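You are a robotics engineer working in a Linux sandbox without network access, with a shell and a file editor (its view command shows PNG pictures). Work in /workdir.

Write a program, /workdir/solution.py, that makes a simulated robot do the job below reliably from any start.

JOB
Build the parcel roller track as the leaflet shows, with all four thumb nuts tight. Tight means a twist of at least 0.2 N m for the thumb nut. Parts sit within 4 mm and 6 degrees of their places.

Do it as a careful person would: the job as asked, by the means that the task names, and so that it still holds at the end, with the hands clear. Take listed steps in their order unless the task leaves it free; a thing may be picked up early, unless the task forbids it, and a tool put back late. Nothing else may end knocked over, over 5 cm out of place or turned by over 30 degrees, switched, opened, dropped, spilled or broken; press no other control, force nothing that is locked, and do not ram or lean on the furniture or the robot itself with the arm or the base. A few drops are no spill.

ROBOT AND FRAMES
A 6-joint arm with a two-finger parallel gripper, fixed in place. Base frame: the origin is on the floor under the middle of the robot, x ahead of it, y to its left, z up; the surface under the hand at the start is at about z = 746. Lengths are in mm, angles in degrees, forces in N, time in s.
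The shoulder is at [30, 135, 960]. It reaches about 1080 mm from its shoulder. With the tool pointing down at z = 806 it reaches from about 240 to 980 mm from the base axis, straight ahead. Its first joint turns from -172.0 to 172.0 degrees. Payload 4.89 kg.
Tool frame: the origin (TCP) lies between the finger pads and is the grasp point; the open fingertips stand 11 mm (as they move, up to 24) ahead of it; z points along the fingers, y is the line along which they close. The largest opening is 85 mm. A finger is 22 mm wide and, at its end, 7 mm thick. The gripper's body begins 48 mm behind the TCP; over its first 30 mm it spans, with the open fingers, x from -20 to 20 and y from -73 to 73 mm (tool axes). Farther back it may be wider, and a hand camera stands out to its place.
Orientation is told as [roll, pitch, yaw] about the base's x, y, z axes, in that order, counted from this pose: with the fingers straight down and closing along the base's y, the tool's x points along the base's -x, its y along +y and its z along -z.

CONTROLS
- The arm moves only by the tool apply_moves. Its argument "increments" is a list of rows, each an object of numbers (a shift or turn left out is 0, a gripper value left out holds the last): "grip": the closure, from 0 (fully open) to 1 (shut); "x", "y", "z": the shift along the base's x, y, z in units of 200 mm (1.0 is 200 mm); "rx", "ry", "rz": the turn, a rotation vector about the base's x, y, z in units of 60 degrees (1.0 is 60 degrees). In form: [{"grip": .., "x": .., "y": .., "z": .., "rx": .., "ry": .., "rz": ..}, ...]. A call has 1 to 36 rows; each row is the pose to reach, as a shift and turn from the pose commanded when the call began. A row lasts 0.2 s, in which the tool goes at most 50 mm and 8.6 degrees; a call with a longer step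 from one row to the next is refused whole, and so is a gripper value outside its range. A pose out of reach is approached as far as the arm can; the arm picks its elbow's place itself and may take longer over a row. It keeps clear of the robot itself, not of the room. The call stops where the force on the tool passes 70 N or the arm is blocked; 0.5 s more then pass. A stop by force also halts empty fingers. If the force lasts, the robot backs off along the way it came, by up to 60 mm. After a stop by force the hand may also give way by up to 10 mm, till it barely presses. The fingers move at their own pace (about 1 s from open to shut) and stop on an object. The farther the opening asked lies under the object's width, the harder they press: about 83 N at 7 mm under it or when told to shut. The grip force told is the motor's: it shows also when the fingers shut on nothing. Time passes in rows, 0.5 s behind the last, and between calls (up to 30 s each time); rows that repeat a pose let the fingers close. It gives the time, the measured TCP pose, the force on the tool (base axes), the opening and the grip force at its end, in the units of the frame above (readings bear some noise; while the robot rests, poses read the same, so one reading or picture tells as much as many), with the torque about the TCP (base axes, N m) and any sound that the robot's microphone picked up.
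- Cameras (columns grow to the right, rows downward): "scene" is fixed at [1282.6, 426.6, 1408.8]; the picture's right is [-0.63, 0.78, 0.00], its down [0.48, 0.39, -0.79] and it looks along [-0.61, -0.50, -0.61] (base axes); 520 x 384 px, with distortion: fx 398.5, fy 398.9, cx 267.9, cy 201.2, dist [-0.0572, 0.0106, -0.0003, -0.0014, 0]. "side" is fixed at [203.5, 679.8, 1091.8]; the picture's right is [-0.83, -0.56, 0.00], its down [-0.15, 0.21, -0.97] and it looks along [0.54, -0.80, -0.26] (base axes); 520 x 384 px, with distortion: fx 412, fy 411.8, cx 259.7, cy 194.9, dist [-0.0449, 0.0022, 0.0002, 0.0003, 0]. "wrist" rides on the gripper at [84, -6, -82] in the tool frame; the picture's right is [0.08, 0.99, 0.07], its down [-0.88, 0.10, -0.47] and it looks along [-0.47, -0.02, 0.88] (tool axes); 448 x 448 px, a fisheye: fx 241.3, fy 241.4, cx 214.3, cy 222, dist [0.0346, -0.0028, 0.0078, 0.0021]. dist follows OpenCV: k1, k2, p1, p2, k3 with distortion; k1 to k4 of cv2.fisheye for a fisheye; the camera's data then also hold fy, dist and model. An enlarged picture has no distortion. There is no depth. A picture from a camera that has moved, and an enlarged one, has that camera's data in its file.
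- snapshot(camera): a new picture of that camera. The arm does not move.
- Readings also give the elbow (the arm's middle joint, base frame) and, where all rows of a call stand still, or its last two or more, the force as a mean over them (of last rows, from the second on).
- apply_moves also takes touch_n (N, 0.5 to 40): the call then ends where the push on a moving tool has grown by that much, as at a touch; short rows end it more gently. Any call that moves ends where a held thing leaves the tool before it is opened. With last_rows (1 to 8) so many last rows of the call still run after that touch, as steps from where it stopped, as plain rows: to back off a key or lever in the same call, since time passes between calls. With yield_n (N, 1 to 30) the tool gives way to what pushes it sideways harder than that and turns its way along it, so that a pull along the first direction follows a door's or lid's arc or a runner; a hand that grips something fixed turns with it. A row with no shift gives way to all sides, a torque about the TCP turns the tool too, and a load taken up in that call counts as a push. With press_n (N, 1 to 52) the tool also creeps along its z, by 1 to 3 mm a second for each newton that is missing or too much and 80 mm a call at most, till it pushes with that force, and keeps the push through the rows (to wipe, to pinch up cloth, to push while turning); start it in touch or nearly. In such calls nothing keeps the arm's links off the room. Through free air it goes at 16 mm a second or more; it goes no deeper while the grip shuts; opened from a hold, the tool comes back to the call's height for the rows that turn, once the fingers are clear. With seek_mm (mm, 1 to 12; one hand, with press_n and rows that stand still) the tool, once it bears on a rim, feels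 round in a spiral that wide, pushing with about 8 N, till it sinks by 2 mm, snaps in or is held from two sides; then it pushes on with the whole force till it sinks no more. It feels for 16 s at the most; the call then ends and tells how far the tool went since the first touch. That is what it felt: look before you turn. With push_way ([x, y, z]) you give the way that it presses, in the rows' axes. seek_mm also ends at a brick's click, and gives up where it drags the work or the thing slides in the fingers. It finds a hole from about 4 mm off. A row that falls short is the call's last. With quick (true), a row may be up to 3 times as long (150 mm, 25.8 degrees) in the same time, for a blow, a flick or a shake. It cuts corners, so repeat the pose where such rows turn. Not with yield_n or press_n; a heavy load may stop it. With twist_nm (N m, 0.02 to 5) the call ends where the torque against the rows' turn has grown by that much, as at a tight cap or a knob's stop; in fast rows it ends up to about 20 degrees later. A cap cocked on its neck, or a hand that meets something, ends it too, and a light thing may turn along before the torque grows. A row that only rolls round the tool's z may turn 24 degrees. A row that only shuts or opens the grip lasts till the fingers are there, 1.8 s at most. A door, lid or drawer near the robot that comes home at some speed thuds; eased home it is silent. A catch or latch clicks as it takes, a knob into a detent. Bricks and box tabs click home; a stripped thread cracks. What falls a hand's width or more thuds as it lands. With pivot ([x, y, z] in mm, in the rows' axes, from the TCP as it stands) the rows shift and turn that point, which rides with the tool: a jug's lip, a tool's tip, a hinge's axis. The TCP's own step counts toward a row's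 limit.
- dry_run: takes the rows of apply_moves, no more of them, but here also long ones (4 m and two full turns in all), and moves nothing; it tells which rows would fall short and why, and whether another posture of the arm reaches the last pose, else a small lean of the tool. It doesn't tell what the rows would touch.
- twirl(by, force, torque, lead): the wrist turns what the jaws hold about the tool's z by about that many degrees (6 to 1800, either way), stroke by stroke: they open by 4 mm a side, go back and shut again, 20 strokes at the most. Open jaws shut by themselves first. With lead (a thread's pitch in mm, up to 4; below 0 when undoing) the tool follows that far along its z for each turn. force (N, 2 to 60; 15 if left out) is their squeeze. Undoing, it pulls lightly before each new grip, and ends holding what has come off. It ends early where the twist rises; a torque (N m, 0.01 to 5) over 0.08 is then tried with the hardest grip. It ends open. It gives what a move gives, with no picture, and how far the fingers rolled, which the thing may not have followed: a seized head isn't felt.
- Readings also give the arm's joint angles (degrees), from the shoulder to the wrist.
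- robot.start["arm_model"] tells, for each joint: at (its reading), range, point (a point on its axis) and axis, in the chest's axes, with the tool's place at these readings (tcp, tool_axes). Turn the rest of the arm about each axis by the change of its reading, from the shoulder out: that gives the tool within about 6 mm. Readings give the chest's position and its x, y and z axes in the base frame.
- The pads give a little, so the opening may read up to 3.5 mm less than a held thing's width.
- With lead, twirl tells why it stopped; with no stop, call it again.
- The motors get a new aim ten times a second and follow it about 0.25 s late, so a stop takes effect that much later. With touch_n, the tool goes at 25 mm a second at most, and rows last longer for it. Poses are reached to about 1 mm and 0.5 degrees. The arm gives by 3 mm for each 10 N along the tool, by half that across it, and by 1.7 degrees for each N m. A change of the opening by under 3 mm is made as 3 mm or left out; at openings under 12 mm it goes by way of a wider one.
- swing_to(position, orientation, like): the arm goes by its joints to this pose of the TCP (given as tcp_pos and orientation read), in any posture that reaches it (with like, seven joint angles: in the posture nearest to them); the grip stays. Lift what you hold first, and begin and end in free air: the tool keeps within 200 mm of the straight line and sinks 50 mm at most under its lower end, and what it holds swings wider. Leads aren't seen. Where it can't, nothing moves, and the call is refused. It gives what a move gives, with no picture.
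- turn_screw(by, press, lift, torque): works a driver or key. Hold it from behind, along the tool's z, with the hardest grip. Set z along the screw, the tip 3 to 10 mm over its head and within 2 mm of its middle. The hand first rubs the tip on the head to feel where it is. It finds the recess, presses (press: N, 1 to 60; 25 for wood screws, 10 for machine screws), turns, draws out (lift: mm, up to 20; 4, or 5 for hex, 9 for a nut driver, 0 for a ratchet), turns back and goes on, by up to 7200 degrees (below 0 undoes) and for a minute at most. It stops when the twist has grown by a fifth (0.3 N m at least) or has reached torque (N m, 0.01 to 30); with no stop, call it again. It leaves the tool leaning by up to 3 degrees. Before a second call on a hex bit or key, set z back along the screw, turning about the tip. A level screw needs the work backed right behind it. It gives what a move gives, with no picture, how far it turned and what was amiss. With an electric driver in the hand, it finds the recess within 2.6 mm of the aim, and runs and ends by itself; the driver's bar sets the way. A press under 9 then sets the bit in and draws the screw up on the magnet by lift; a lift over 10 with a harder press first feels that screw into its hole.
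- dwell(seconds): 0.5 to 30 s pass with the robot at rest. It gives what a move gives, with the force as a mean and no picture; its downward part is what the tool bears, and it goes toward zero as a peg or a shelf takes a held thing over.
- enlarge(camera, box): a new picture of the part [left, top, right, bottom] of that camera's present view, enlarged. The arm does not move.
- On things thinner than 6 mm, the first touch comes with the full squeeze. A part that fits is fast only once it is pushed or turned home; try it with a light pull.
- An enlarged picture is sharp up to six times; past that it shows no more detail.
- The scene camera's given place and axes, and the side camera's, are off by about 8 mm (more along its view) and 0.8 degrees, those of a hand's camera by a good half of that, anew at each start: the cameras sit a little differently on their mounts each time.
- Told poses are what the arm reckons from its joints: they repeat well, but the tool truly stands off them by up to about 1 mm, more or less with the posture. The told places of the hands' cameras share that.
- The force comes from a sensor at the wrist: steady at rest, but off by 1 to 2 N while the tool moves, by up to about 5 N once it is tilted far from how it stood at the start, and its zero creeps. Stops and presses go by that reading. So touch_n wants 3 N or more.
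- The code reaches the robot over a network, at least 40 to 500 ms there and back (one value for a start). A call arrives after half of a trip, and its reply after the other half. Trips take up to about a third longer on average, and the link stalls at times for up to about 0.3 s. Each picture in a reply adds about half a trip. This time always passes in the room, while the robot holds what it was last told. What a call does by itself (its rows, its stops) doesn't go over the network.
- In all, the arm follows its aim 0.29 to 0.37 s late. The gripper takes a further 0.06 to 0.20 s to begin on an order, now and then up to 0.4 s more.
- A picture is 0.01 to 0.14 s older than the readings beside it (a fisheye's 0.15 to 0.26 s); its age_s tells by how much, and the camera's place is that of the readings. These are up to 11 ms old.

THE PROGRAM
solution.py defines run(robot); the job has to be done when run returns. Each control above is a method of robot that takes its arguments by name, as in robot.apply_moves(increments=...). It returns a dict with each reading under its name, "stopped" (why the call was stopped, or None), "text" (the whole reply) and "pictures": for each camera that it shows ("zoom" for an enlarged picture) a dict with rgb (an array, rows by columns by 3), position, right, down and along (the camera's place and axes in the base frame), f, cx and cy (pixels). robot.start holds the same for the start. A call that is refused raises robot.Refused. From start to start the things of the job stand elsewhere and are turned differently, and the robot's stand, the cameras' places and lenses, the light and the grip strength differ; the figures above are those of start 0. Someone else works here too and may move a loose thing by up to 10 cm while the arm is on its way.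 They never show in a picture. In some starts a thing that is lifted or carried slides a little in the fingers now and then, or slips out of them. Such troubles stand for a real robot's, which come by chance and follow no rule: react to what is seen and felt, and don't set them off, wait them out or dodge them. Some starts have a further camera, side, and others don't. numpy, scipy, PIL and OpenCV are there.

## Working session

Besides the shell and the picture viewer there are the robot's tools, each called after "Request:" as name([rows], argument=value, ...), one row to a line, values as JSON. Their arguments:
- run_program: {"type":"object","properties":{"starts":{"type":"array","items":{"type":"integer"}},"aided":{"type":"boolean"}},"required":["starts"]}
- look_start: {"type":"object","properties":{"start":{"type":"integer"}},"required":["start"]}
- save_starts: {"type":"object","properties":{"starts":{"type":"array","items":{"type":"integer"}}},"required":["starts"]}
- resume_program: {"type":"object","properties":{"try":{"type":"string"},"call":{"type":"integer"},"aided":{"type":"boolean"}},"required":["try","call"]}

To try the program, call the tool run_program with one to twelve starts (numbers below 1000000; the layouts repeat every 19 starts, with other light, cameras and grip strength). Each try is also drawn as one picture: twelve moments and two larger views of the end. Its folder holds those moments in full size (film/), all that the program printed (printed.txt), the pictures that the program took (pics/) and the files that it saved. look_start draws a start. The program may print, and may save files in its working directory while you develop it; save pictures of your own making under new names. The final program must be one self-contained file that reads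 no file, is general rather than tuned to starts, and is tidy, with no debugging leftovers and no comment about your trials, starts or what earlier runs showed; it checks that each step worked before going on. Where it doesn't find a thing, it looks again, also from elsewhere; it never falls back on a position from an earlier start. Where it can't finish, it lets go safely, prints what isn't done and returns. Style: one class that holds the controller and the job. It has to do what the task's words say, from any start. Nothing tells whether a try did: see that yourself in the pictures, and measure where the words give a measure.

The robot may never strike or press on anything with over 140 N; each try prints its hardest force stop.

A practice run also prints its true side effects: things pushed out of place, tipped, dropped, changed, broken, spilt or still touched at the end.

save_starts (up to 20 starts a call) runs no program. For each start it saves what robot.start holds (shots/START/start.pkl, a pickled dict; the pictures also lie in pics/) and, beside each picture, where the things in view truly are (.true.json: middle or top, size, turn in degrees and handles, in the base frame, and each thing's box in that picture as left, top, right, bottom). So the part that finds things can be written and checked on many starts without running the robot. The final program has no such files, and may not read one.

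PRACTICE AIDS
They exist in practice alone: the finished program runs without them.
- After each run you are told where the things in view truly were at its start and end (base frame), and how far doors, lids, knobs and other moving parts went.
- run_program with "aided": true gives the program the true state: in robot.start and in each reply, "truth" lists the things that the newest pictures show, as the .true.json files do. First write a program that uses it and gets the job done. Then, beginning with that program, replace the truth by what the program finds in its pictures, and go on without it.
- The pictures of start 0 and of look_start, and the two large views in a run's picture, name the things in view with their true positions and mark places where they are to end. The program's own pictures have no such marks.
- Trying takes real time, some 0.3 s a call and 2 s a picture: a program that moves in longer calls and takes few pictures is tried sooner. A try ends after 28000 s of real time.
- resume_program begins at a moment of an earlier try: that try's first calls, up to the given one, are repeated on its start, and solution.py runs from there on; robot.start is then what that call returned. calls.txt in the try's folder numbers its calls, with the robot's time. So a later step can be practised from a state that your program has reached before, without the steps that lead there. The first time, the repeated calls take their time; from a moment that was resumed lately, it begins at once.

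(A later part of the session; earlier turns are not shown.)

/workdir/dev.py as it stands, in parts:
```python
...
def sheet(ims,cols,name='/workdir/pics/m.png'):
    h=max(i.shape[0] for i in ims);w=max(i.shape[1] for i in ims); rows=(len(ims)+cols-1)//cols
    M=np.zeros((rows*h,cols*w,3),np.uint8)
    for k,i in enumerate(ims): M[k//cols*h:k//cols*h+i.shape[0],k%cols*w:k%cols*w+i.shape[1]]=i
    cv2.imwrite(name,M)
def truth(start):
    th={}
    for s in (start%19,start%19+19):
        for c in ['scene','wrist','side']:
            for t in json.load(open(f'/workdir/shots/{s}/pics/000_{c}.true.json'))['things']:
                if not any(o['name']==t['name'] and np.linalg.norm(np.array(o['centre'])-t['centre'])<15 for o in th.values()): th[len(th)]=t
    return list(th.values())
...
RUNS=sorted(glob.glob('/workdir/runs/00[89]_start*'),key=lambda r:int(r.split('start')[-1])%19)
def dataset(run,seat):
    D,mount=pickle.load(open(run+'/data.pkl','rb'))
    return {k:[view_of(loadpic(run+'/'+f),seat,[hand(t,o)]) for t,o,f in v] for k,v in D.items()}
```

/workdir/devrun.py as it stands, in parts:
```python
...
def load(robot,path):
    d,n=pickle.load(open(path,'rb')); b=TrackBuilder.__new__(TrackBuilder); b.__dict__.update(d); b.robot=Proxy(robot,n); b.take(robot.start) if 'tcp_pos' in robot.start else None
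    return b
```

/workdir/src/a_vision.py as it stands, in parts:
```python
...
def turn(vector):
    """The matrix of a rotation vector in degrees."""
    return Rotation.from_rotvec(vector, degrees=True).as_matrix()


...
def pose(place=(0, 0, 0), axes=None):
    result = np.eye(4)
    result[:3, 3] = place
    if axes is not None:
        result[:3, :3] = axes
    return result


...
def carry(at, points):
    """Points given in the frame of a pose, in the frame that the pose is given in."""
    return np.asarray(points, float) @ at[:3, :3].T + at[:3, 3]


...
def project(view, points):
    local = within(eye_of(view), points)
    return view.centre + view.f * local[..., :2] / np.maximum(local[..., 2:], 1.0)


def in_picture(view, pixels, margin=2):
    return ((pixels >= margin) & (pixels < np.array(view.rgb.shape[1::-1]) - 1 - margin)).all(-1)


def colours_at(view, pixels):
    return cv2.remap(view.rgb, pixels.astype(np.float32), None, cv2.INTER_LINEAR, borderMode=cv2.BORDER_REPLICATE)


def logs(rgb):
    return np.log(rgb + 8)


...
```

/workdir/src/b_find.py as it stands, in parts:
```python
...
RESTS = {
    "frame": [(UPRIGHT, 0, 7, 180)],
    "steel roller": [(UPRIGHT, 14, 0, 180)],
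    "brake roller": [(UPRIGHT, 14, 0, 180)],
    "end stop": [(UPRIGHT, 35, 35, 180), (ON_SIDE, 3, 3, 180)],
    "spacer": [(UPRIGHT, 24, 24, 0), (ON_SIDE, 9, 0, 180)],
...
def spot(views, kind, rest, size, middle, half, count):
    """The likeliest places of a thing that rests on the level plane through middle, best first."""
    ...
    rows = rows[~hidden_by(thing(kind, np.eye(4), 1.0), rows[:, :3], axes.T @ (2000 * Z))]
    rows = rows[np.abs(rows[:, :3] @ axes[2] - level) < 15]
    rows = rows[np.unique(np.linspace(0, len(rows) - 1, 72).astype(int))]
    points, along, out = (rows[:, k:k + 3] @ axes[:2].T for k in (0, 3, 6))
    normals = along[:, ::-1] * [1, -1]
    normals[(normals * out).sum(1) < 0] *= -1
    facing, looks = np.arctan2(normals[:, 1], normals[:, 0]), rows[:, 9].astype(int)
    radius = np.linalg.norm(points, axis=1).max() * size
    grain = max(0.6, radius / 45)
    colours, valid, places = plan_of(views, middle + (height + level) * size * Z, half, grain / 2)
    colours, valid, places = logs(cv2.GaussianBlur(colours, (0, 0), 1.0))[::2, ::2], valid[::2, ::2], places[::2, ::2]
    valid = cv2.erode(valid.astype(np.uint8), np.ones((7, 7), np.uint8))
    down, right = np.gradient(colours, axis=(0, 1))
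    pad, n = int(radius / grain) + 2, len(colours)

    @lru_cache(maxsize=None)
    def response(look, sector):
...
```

Request:
resume_program(try="013_start11", call=170, aided=true)

```text
start 11: the program ran to its end; ended at 311 s after 19 calls; force stops 0; side effects: none; picture: runs/014_start11/film.png
truly, at the start (base frame, mm): track frame middle [682.0, -112.0, 799.0], turned -111.0 degrees; steel roller middle [652.0, 219.0, 781.0], turned -12.0 degrees; steel roller middle [609.0, 228.0, 781.0], turned -12.0 degrees; steel roller middle [566.0, 237.0, 781.0], turned -12.0 degrees; steel roller middle [738.0, 202.0, 781.0], turned 168.0 degrees; steel roller middle [782.0, 193.0, 781.0], turned -12.0 degrees; steel roller middle [825.0, 184.0, 781.0], turned -12.0 degrees; brake roller middle [695.0, 211.0, 781.0], turned -12.0 degrees; steel roller middle [868.0, 175.0, 781.0], turned -12.0 degrees; spacer middle [472.0, -536.0, 791.0], turned -67.0 degrees; spacer middle [490.0, -574.0, 791.0], turned 93.0 degrees; spacer middle [555.0, -546.0, 791.0], turned 110.0 degrees; spacer middle [609.0, -572.0, 791.0], turned -30.0 degrees; guide rail middle [618.0, -360.0, 782.0], turned 163.0 degrees; guide rail middle [615.0, -447.0, 782.0], turned 173.0 degrees; end stop middle [703.0, -585.0, 803.0], turned 84.0 degrees
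truly, at the end (base frame, mm): track frame middle [684.0, -112.0, 799.0], turned -110.0 degrees; steel roller middle [652.0, 219.0, 781.0], turned -12.0 degrees; steel roller middle [609.0, 228.0, 781.0], turned -12.0 degrees; steel roller middle [566.0, 237.0, 781.0], turned -12.0 degrees; steel roller middle [738.0, 202.0, 781.0], turned 168.0 degrees; steel roller middle [782.0, 193.0, 781.0], turned -12.0 degrees; steel roller middle [825.0, 184.0, 781.0], turned -12.0 degrees; brake roller middle [695.0, 211.0, 781.0], turned -12.0 degrees; steel roller middle [868.0, 175.0, 781.0], turned -12.0 degrees; spacer middle [472.0, -536.0, 791.0], turned -67.0 degrees; spacer middle [490.0, -574.0, 791.0], turned 93.0 degrees; spacer middle [648.0, 30.0, 791.0], turned 149.0 degrees; spacer middle [564.0, -196.0, 791.0], turned 2.0 degrees; guide rail middle [618.0, -360.0, 782.0], turned 163.0 degrees; guide rail middle [668.0, -137.0, 811.0], turned 75.0 degrees; end stop middle [655.0, -290.0, 808.0], turned 71.0 degrees
```

```bash
cd /workdir && cut -c1-220 runs/014_start11/log.txt | sed 's/<module>[^ ]*//'; cp runs/014_start11/ov/001.jpg pics/m.jpg
```

```text
#171 t286 grip< 3r d[0.0, 0.0, 0.0]  p[636.1, 233.9, 891.0] o[-1.1, 0.0, -71.5] F[-0.2, 1.0, 0.2] T[-0.16, -0.03, 0.04] w38.1 g41.7 
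#172 t288  2r d[0.0, 0.0, 0.0]  p[636.1, 233.9, 891.0] o[-1.1, 0.0, -73.2] F[0.2, 1.1, 0.8] T[-0.17, 0.02, 0.01] w38.1 g41.1 
#173 t289  2r d[0.0, 0.0, 0.0]  p[636.1, 233.9, 891.0] o[-1.1, 0.0, -74.5] F[0.0, 0.1, 0.5] T[-0.02, -0.01, 0.0] w38.1 g41.7 
#174 t290  2r d[0.0, 0.0, 0.0]  p[636.1, 233.9, 891.0] o[-1.1, 0.0, -76.0] F[0.0, 1.1, 0.9] T[-0.16, -0.01, 0.02] w38.1 g41.5 
#175 t291  2r d[0.0, 0.0, 0.0]  p[636.1, 233.9, 891.0] o[-1.1, 0.0, -77.5] F[0.6, 0.5, 1.0] T[-0.08, 0.07, 0.04] w38.1 g41.2 
#176 t292  2r d[0.0, 0.0, 0.0]  p[636.1, 233.9, 891.0] o[-1.1, 0.0, -79.0] F[0.8, 0.4, 0.3] T[-0.08, 0.12, 0.04] w38.1 g41.3 
#177 t293  2r d[0.0, 0.0, 0.0]  p[636.2, 233.9, 891.0] o[-1.1, 0.0, -80.6] F[-0.3, 0.4, 0.0] T[-0.08, -0.05, 0.02] w38.1 g41.1 
#178 t294  2r d[0.0, 0.0, 0.0]  p[636.2, 233.9, 891.0] o[-1.1, 0.0, -82.0] F[0.6, 1.6, 0.0] T[-0.24, 0.07, 0.02] w38.1 g41.6 
#179 t295  2r d[0.0, 0.0, 0.0]  p[636.2, 233.9, 891.0] o[-1.1, 0.0, -83.5] F[0.4, 1.4, 0.4] T[-0.21, 0.07, 0.03] w38.1 g42.0 
#180 t296  2r d[0.0, 0.0, 0.0]  p[636.2, 233.9, 891.0] o[-1.1, 0.0, -85.1] F[0.9, 0.7, -0.2] T[-0.11, 0.14, 0.01] w38.1 g41.6 
#181 t297  2r d[0.0, 0.0, 0.0]  p[636.2, 233.8, 891.0] o[-0.9, -0.3, -86.4] F[1.3, 0.8, 0.7] T[-0.13, 0.18, 0.01] w38.1 g42.3 
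#182 t299  2r d[0.0, 0.0, 0.0]  p[636.2, 233.8, 891.0] o[-0.9, -0.3, -88.0] F[0.2, 1.1, -0.5] T[-0.16, 0.04, 0.02] w38.1 g41.0 
#183 t300  2r d[0.0, 0.0, 0.0]  p[636.2, 233.8, 891.0] o[-0.9, -0.3, -89.5] F[0.3, 0.6, 0.1] T[-0.09, 0.05, 0.02] w38.1 g41.8 
#184 t301  5r d[0.0, 0.0, 0.0]  p[636.2, 233.8, 891.0] o[-0.9, -0.3, -89.5] F[0.5, 0.9, 0.4] T[-0.14, 0.07, 0.02] w38.1 g41.6 
#185 t303 grip< 3r d[0.0, 0.0, 0.0]  p[636.2, 233.8, 891.0] o[-0.9, -0.3, -89.5] F[0.8, 0.8, 0.2] T[-0.14, 0.12, 0.03] w40.3 g0.0 
#186 t305 go< 5r d[0.0, 0.0, 60.0]  p[635.9, 234.0, 951.2] o[-0.9, -0.3, -89.5] F[0.2, 1.2, -0.1] T[-0.2, 0.04, -0.01] w40.3 g0.1 
#188 t310 go<travel<look_from 20r d[38.1, -316.0, -49.8]  p[674.2, -82.4, 900.8] o[55.2, 8.0, -20.1] F[1.5, 0.7, 3.4] T[-0.47, 0.19, 0.14] w85.1 g0.1 
   fit1 run thumb nut m0.40/179 sc0.00 at[646.5, 30.4, 835.2] d[0.67, -0.19, -0.25] a[-0.4, -0.2, 0.0]
77.8037546052393 77.80575675854861
```

View /workdir/pics/m.jpg

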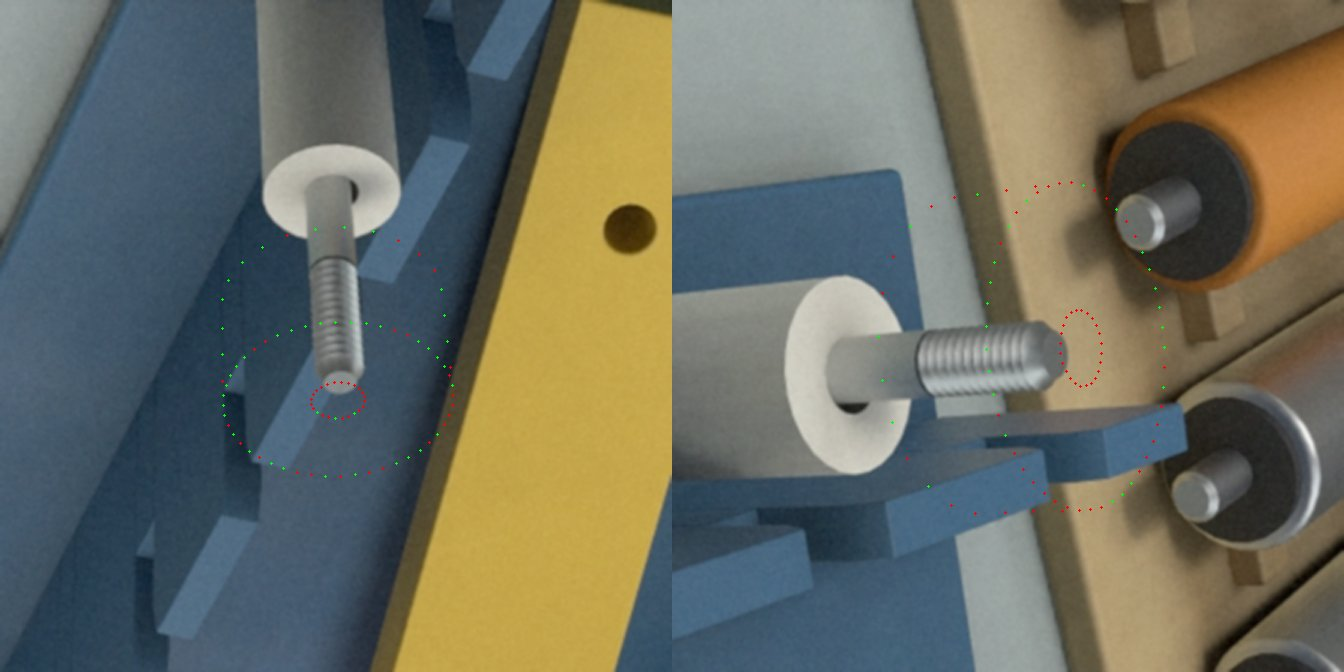

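```bash
cd /workdir
cat > t10.py <<'E'
from dev import *
cal=pickle.load(open('cal.pkl','rb'))
ims=[]
for r in RUNS:
    s=int(r.split('start')[-1])
    if s%19 not in (0,9,12,18): continue
    f,err=cal[r]; seat=Record(error=err); D=dataset(r,seat)
    for v in D['over']+D['leaf']: ims.append(v.rgb.astype(np.uint8)[:,:,::-1])
sheet(ims,3)
E
python t10.py
```

```text
(no output)
```

View /workdir/pics/m.png

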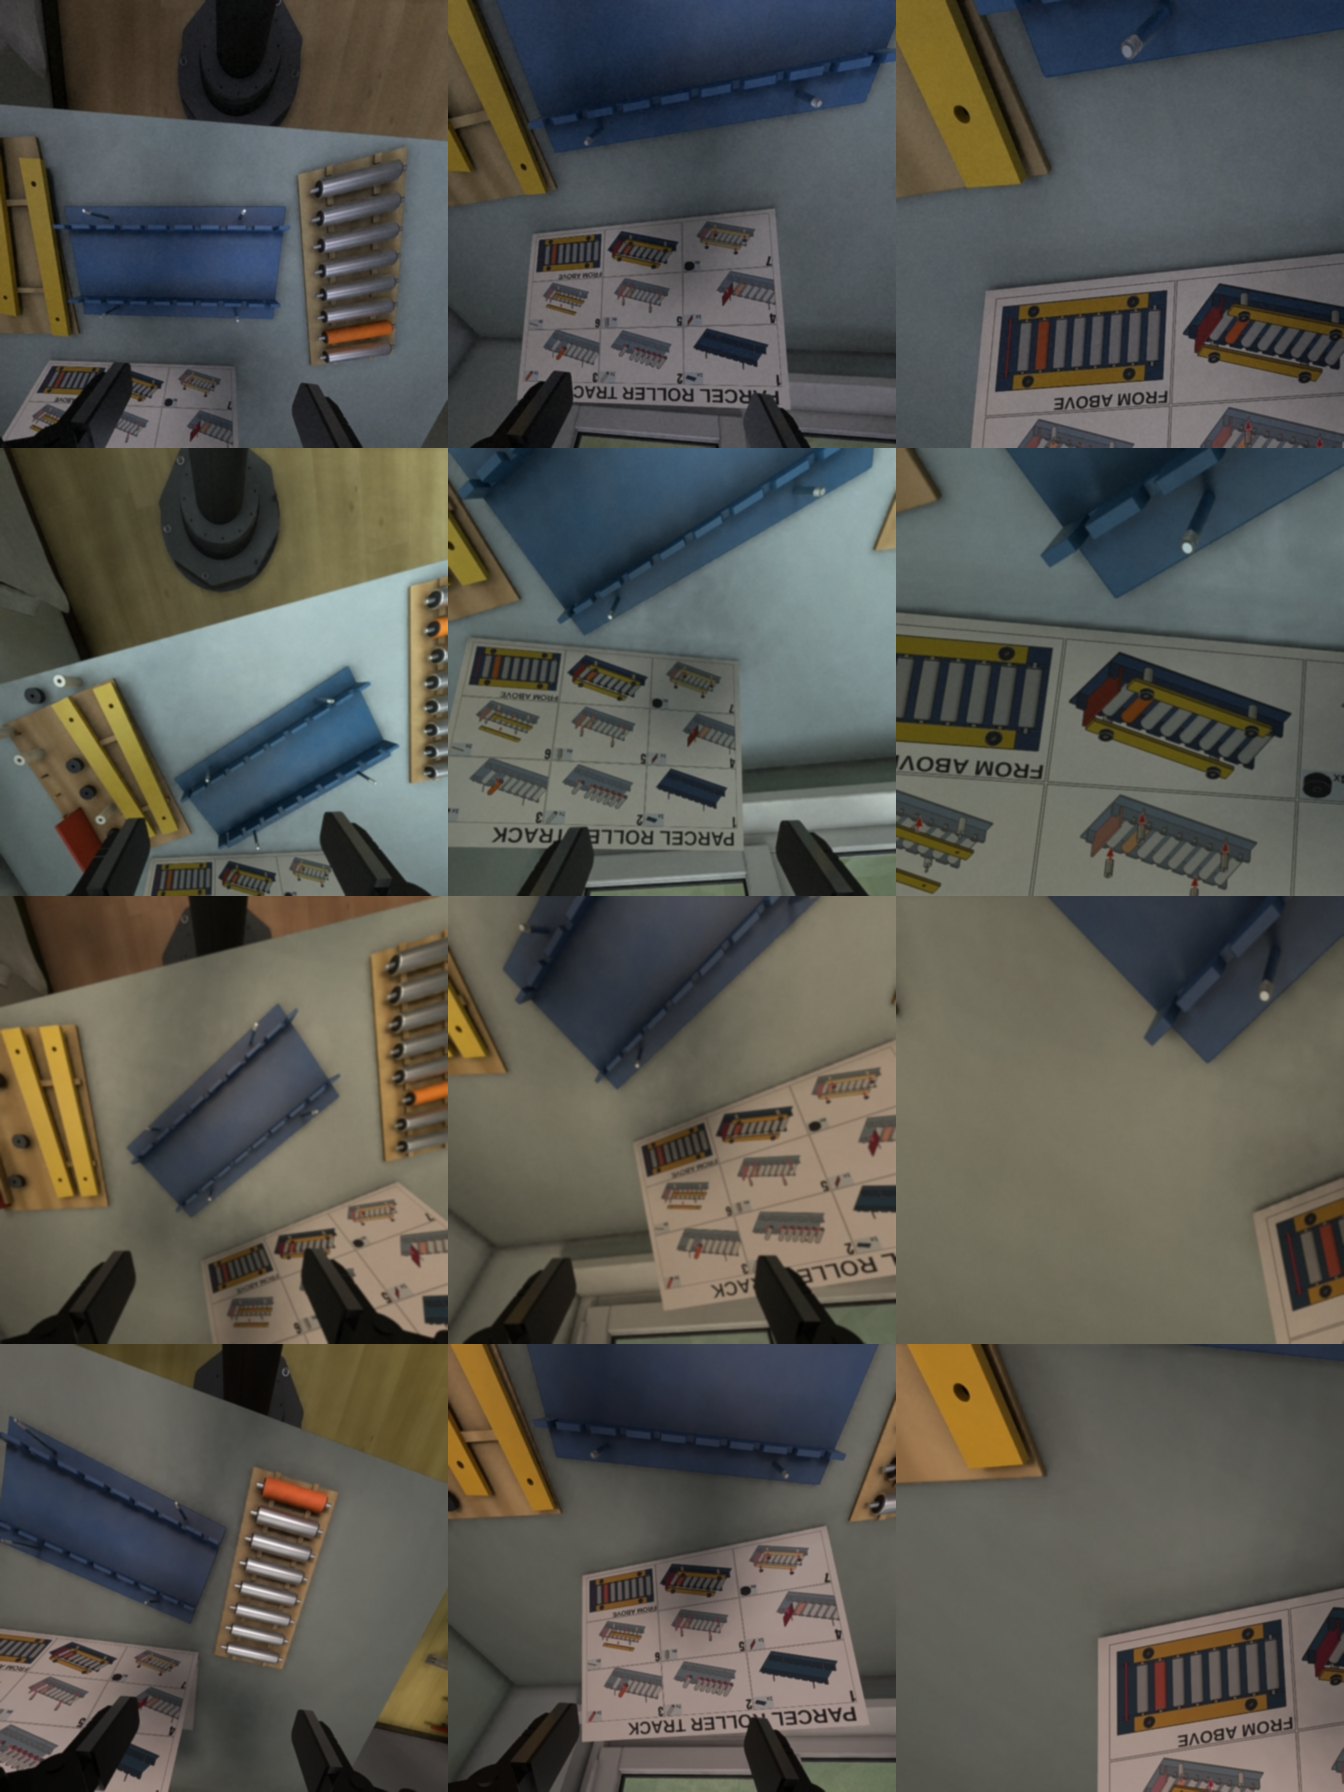

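```bash
cd /workdir && cat > t11.py <<'E'
from dev import *
from scipy.optimize import least_squares
cal=pickle.load(open('cal.pkl','rb'))
for s,row,C in ((18,3,[(582,1575),(826,1527),(872,1718),(580,1741)]),(0,0,[(532,231),(775,209),(790,408),(516,406)])):
    r=[r for r in RUNS if int(r.split('start')[-1])%19==s][0]
    f,err=cal[r]; v=dataset(r,Record(error=err))['leaf'][0]; C=np.array(C)-[448,448*row]
    def P(p):
        A=pose([p[0],p[1],f.at[2,3]+2],turn(p[2]*Z)@turn(-p[3]*Y))
        return carry(A,[[0,-p[4]/2,0],[0,p[4]/2,0],[p[5],p[4]/2,0],[p[5],-p[4]/2,0]])
    o=least_squares(lambda p:(project(v,P(p))-C).ravel(),[900,-100,0,40,300,250]); print(o.x,o.cost,P(o.x),f.at[:3,3])
E
python t11.py
```

```text
[ 769.71 -308.72   -4.74   61.4   423.08  295.36] 6.9801458938598495 [[ 752.22 -519.53  746.54]
 [ 787.2   -97.9   746.54]
 [ 928.12 -109.59 1005.85]
 [ 893.14 -531.22 1005.85]] [ 576.42 -247.37  744.54]
[ 907.21 -202.16    1.62   59.74  423.63  306.68] 21.73388688710346 [[ 913.19 -413.89  747.17]
 [ 901.22    9.57  747.17]
 [1055.72   13.93 1012.06]
 [1067.68 -409.53 1012.06]] [ 694.65 -120.74  745.17]
```

```bash
cd /workdir
cat > t12.py <<'E'
from dev import *
def tint(item, views):
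    half=np.array(item.solids[0][1])
    points = carry(item.at, np.array(list(product((-.5,0,.5),repeat=3)))*half*item.size)
    colours = np.vstack([colours_at(view, project(view, points)[None])[0][in_picture(view, project(view, points))] for view in views])
    if not len(colours): return np.zeros(3)
    r,g,b=np.median(logs(colours),0); return np.array([r-g,r-b,g])
cal=pickle.load(open('cal.pkl','rb')); R=[]
for r in RUNS[int(sys.argv[1])::2]:
    s=int(r.split('start')[-1])
    T=truth(s); f,err=cal[r]; seat=Record(error=err); D=dataset(r,seat)
    for tag in ('rollers','parts'):
        V=D[tag]
        names={'rollers':('steel roller',),'parts':('spacer','guide rail','end stop')}[tag]
        P=np.mean([np.mean([t['centre'] for t in T if t['name']==n],0) for n in names],0); P[2]=f.at[2,3]
        for kind,n,base in (('steel roller',11,8),('guide rail',4,16),('end stop',4,6),('spacer',7,6),('thumb nut',7,6)):
          for ri,rest in enumerate(RESTS[kind]):
            for c in spot(V,kind,rest,f.size,P+base*Z,250,n):
                if c.score<0.45: continue
                fit(c,V,(5,5,3,.01,.01,5),(2,1.5,1,.7))
                TT=[t for t in T if t['name'].split()[-1]==kind.split()[-1]]
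                t=min(TT,key=lambda t:np.linalg.norm(np.array(t['centre'])-c.at[:3,3])) if TT else None
                d=np.linalg.norm(np.array(t['centre'])-c.at[:3,3]) if t else (0 if c.score>0.7 else 99)
                R.append((s,t['name'] if t and d<9 else kind,ri,d,float(c.score),c.match,*tint(c,V),*c.at[:3,3]-[0,0,f.at[2,3]]))
pickle.dump(R,open(f'scan{sys.argv[1]}.pkl','wb'))
E
sed -i 's/grain = max(0.6, radius \/ 45)/grain = max(0.8, radius \/ 45)/' src/b_find.py
export OMP_NUM_THREADS=1; time (python t12.py 0 & python t12.py 1; wait)
cat > t13.py <<'E'
from dev import *
R=pickle.load(open('scan0.pkl','rb'))+pickle.load(open('scan1.pkl','rb'))
for kind in HOLDS:
  for ri in (0,1):
    T=np.array([r[4:9] for r in R if r[1]==kind and r[2]==ri and r[3]<9])
    F=[r for r in R if r[1]==kind and r[2]==ri and r[3]>(50 if kind in('end stop','guide rail') else 25)]
    if len(T): print(kind,ri,'true',len(T),T.min(0),T.max(0),'sum',np.sort(T[:,0]+T[:,1])[:4])
    for r in sorted(F,key=lambda r:-r[4]-r[5])[:4]: print('    false',kind,ri,r[0],np.array(r[3:]))
print([ (r[0],np.array(r[3:])) for r in R if r[1]=='thumb nut' and r[3]<9 and (r[5]<0.8 or r[4]<0.78 or r[-1]>19)])
print({s:sum(r[0]==s and r[1]=='thumb nut' and r[3]<9 for r in R) for s in sorted(set(r[0] for r in R))})
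E
python t13.py
```

```text
steel roller 0 true 133 [ 0.72  0.46 -0.1  -0.12  4.89] [0.86 0.93 0.09 0.21 5.54] sum [1.21 1.24 1.26 1.26]
    false steel roller 0 0 [ 44.     0.66   0.56   0.26   0.42   4.05 773.17 176.8   20.19]
    false steel roller 0 22 [480.34   0.62   0.58  -0.2   -0.46   4.51 603.48 -53.44  22.39]
    false steel roller 0 0 [ 41.96   0.67   0.53   0.05   0.24   4.49 583.84 218.42  21.3 ]
    false steel roller 0 0 [ 42.17   0.65   0.54   0.09   0.19   4.33 708.84 249.91  21.85]
brake roller 0 true 19 [0.78 0.48 0.45 0.85 4.34] [0.85 0.95 0.76 1.59 4.98] sum [1.3  1.34 1.37 1.53]
end stop 0 true 19 [0.67 0.41 0.64 0.76 3.4 ] [0.88 0.97 0.94 1.45 4.05] sum [1.08 1.35 1.38 1.4 ]
    false end stop 0 6 [858.14   0.63   0.44  -0.06  -0.07   5.15 475.77 354.4   41.74]
    false end stop 0 15 [828.22   0.56   0.49   0.02  -0.02   5.22 492.39 291.8   43.79]
    false end stop 0 8 [815.32   0.6    0.44  -0.08  -0.05   5.12 500.23 191.02  39.96]
    false end stop 0 22 [809.51   0.62   0.38  -0.03  -0.02   5.19 388.04 438.13  41.75]
    false end stop 1 7 [747.9    0.63   0.72   0.25   0.67   4.32 621.07 358.04   2.23]
    false end stop 1 2 [777.87   0.62   0.72   0.11   0.46   4.65 532.52 428.6    6.  ]
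    false end stop 1 8 [772.63   0.65   0.68   0.11   0.6    4.67 658.15 135.63   7.59]
    false end stop 1 6 [846.19   0.69   0.64   0.21   0.47   4.22 642.02 368.78  10.22]
spacer 0 true 75 [ 0.86  0.79 -0.06 -0.03  4.12] [0.93 0.98 0.14 0.36 5.32] sum [1.7  1.7  1.71 1.72]
    false spacer 0 5 [ 266.51    0.49    0.74    0.02    0.14    3.29  728.56 -677.36   28.92]
    false spacer 0 0 [ 293.46    0.71    0.35   -0.04   -0.09    4.54  892.89 -381.81   30.21]
    false spacer 0 11 [822.68   0.58   0.48   0.08   0.18   4.46 607.1  275.5   31.73]
    false spacer 0 0 [559.88   0.56   0.49  -0.46  -0.84   4.18 632.54  16.15  30.4 ]
    false spacer 1 15 [  53.69    0.7     0.6     0.09    0.21    3.83  379.36 -544.72   13.91]
    false spacer 1 22 [ 156.21    0.65    0.65   -0.01    0.04    2.78  410.7  -170.38   15.87]
    false spacer 1 11 [ 213.11    0.64    0.63    0.05    0.14    2.86  404.12 -334.84   15.12]
    false spacer 1 15 [ 182.85    0.65    0.6     0.04    0.13    3.13  400.86 -304.23   15.83]
guide rail 0 true 38 [0.82 0.3  0.09 0.69 4.69] [0.93 1.   0.3  1.4  5.14] sum [1.12 1.24 1.27 1.27]
    false guide rail 0 15 [657.74   0.53   0.42   0.27   0.39   4.63 616.33 311.69  18.67]
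    false guide rail 0 11 [635.26   0.53   0.38   0.16   0.44   4.44 748.04 261.8   20.53]
    false guide rail 0 6 [692.89   0.51   0.38   0.1    0.13   4.41 596.52 417.04  18.94]
    false guide rail 0 11 [636.95   0.51   0.38   0.12   0.48   4.55 705.52 270.89  19.18]
thumb nut 0 true 76 [ 0.77  0.6  -0.08 -0.15  3.44] [0.9  1.   0.1  0.2  4.33] sum [1.47 1.65 1.68 1.7 ]
    false thumb nut 0 22 [  99.      0.65    0.58    0.02    0.09    4.88  637.49 -322.74   13.51]
    false thumb nut 0 37 [  99.      0.66    0.56    0.1     0.2     4.92  447.26 -622.61   13.8 ]
    false thumb nut 0 6 [  99.      0.6     0.61    0.      0.07    4.94  606.39 -379.8    15.23]
    false thumb nut 0 15 [  99.      0.64    0.56    0.08    0.18    4.89  590.37 -492.     12.89]
[(2, array([   0.  ,    0.87,    0.78,   -0.04,   -0.02,    4.05,  868.53, -192.92,   13.17])), (1, array([   0.  ,    0.87,    0.6 ,   -0.  ,   -0.09,    3.55,  323.24, -441.32,   12.77])), (17, array([   0.  ,    0.77,    0.98,   -0.05,   -0.03,    4.03,  692.94, -361.42,   14.58]))]
{0: 4, 1: 4, 2: 4, 4: 4, 5: 4, 6: 4, 7: 4, 8: 4, 10: 4, 11: 4, 12: 4, 13: 4, 14: 4, 15: 4, 16: 4, 17: 4, 22: 4, 28: 4, 37: 4}
real	2m30.411s
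user	4m27.006s
sys	0m11.979s
```

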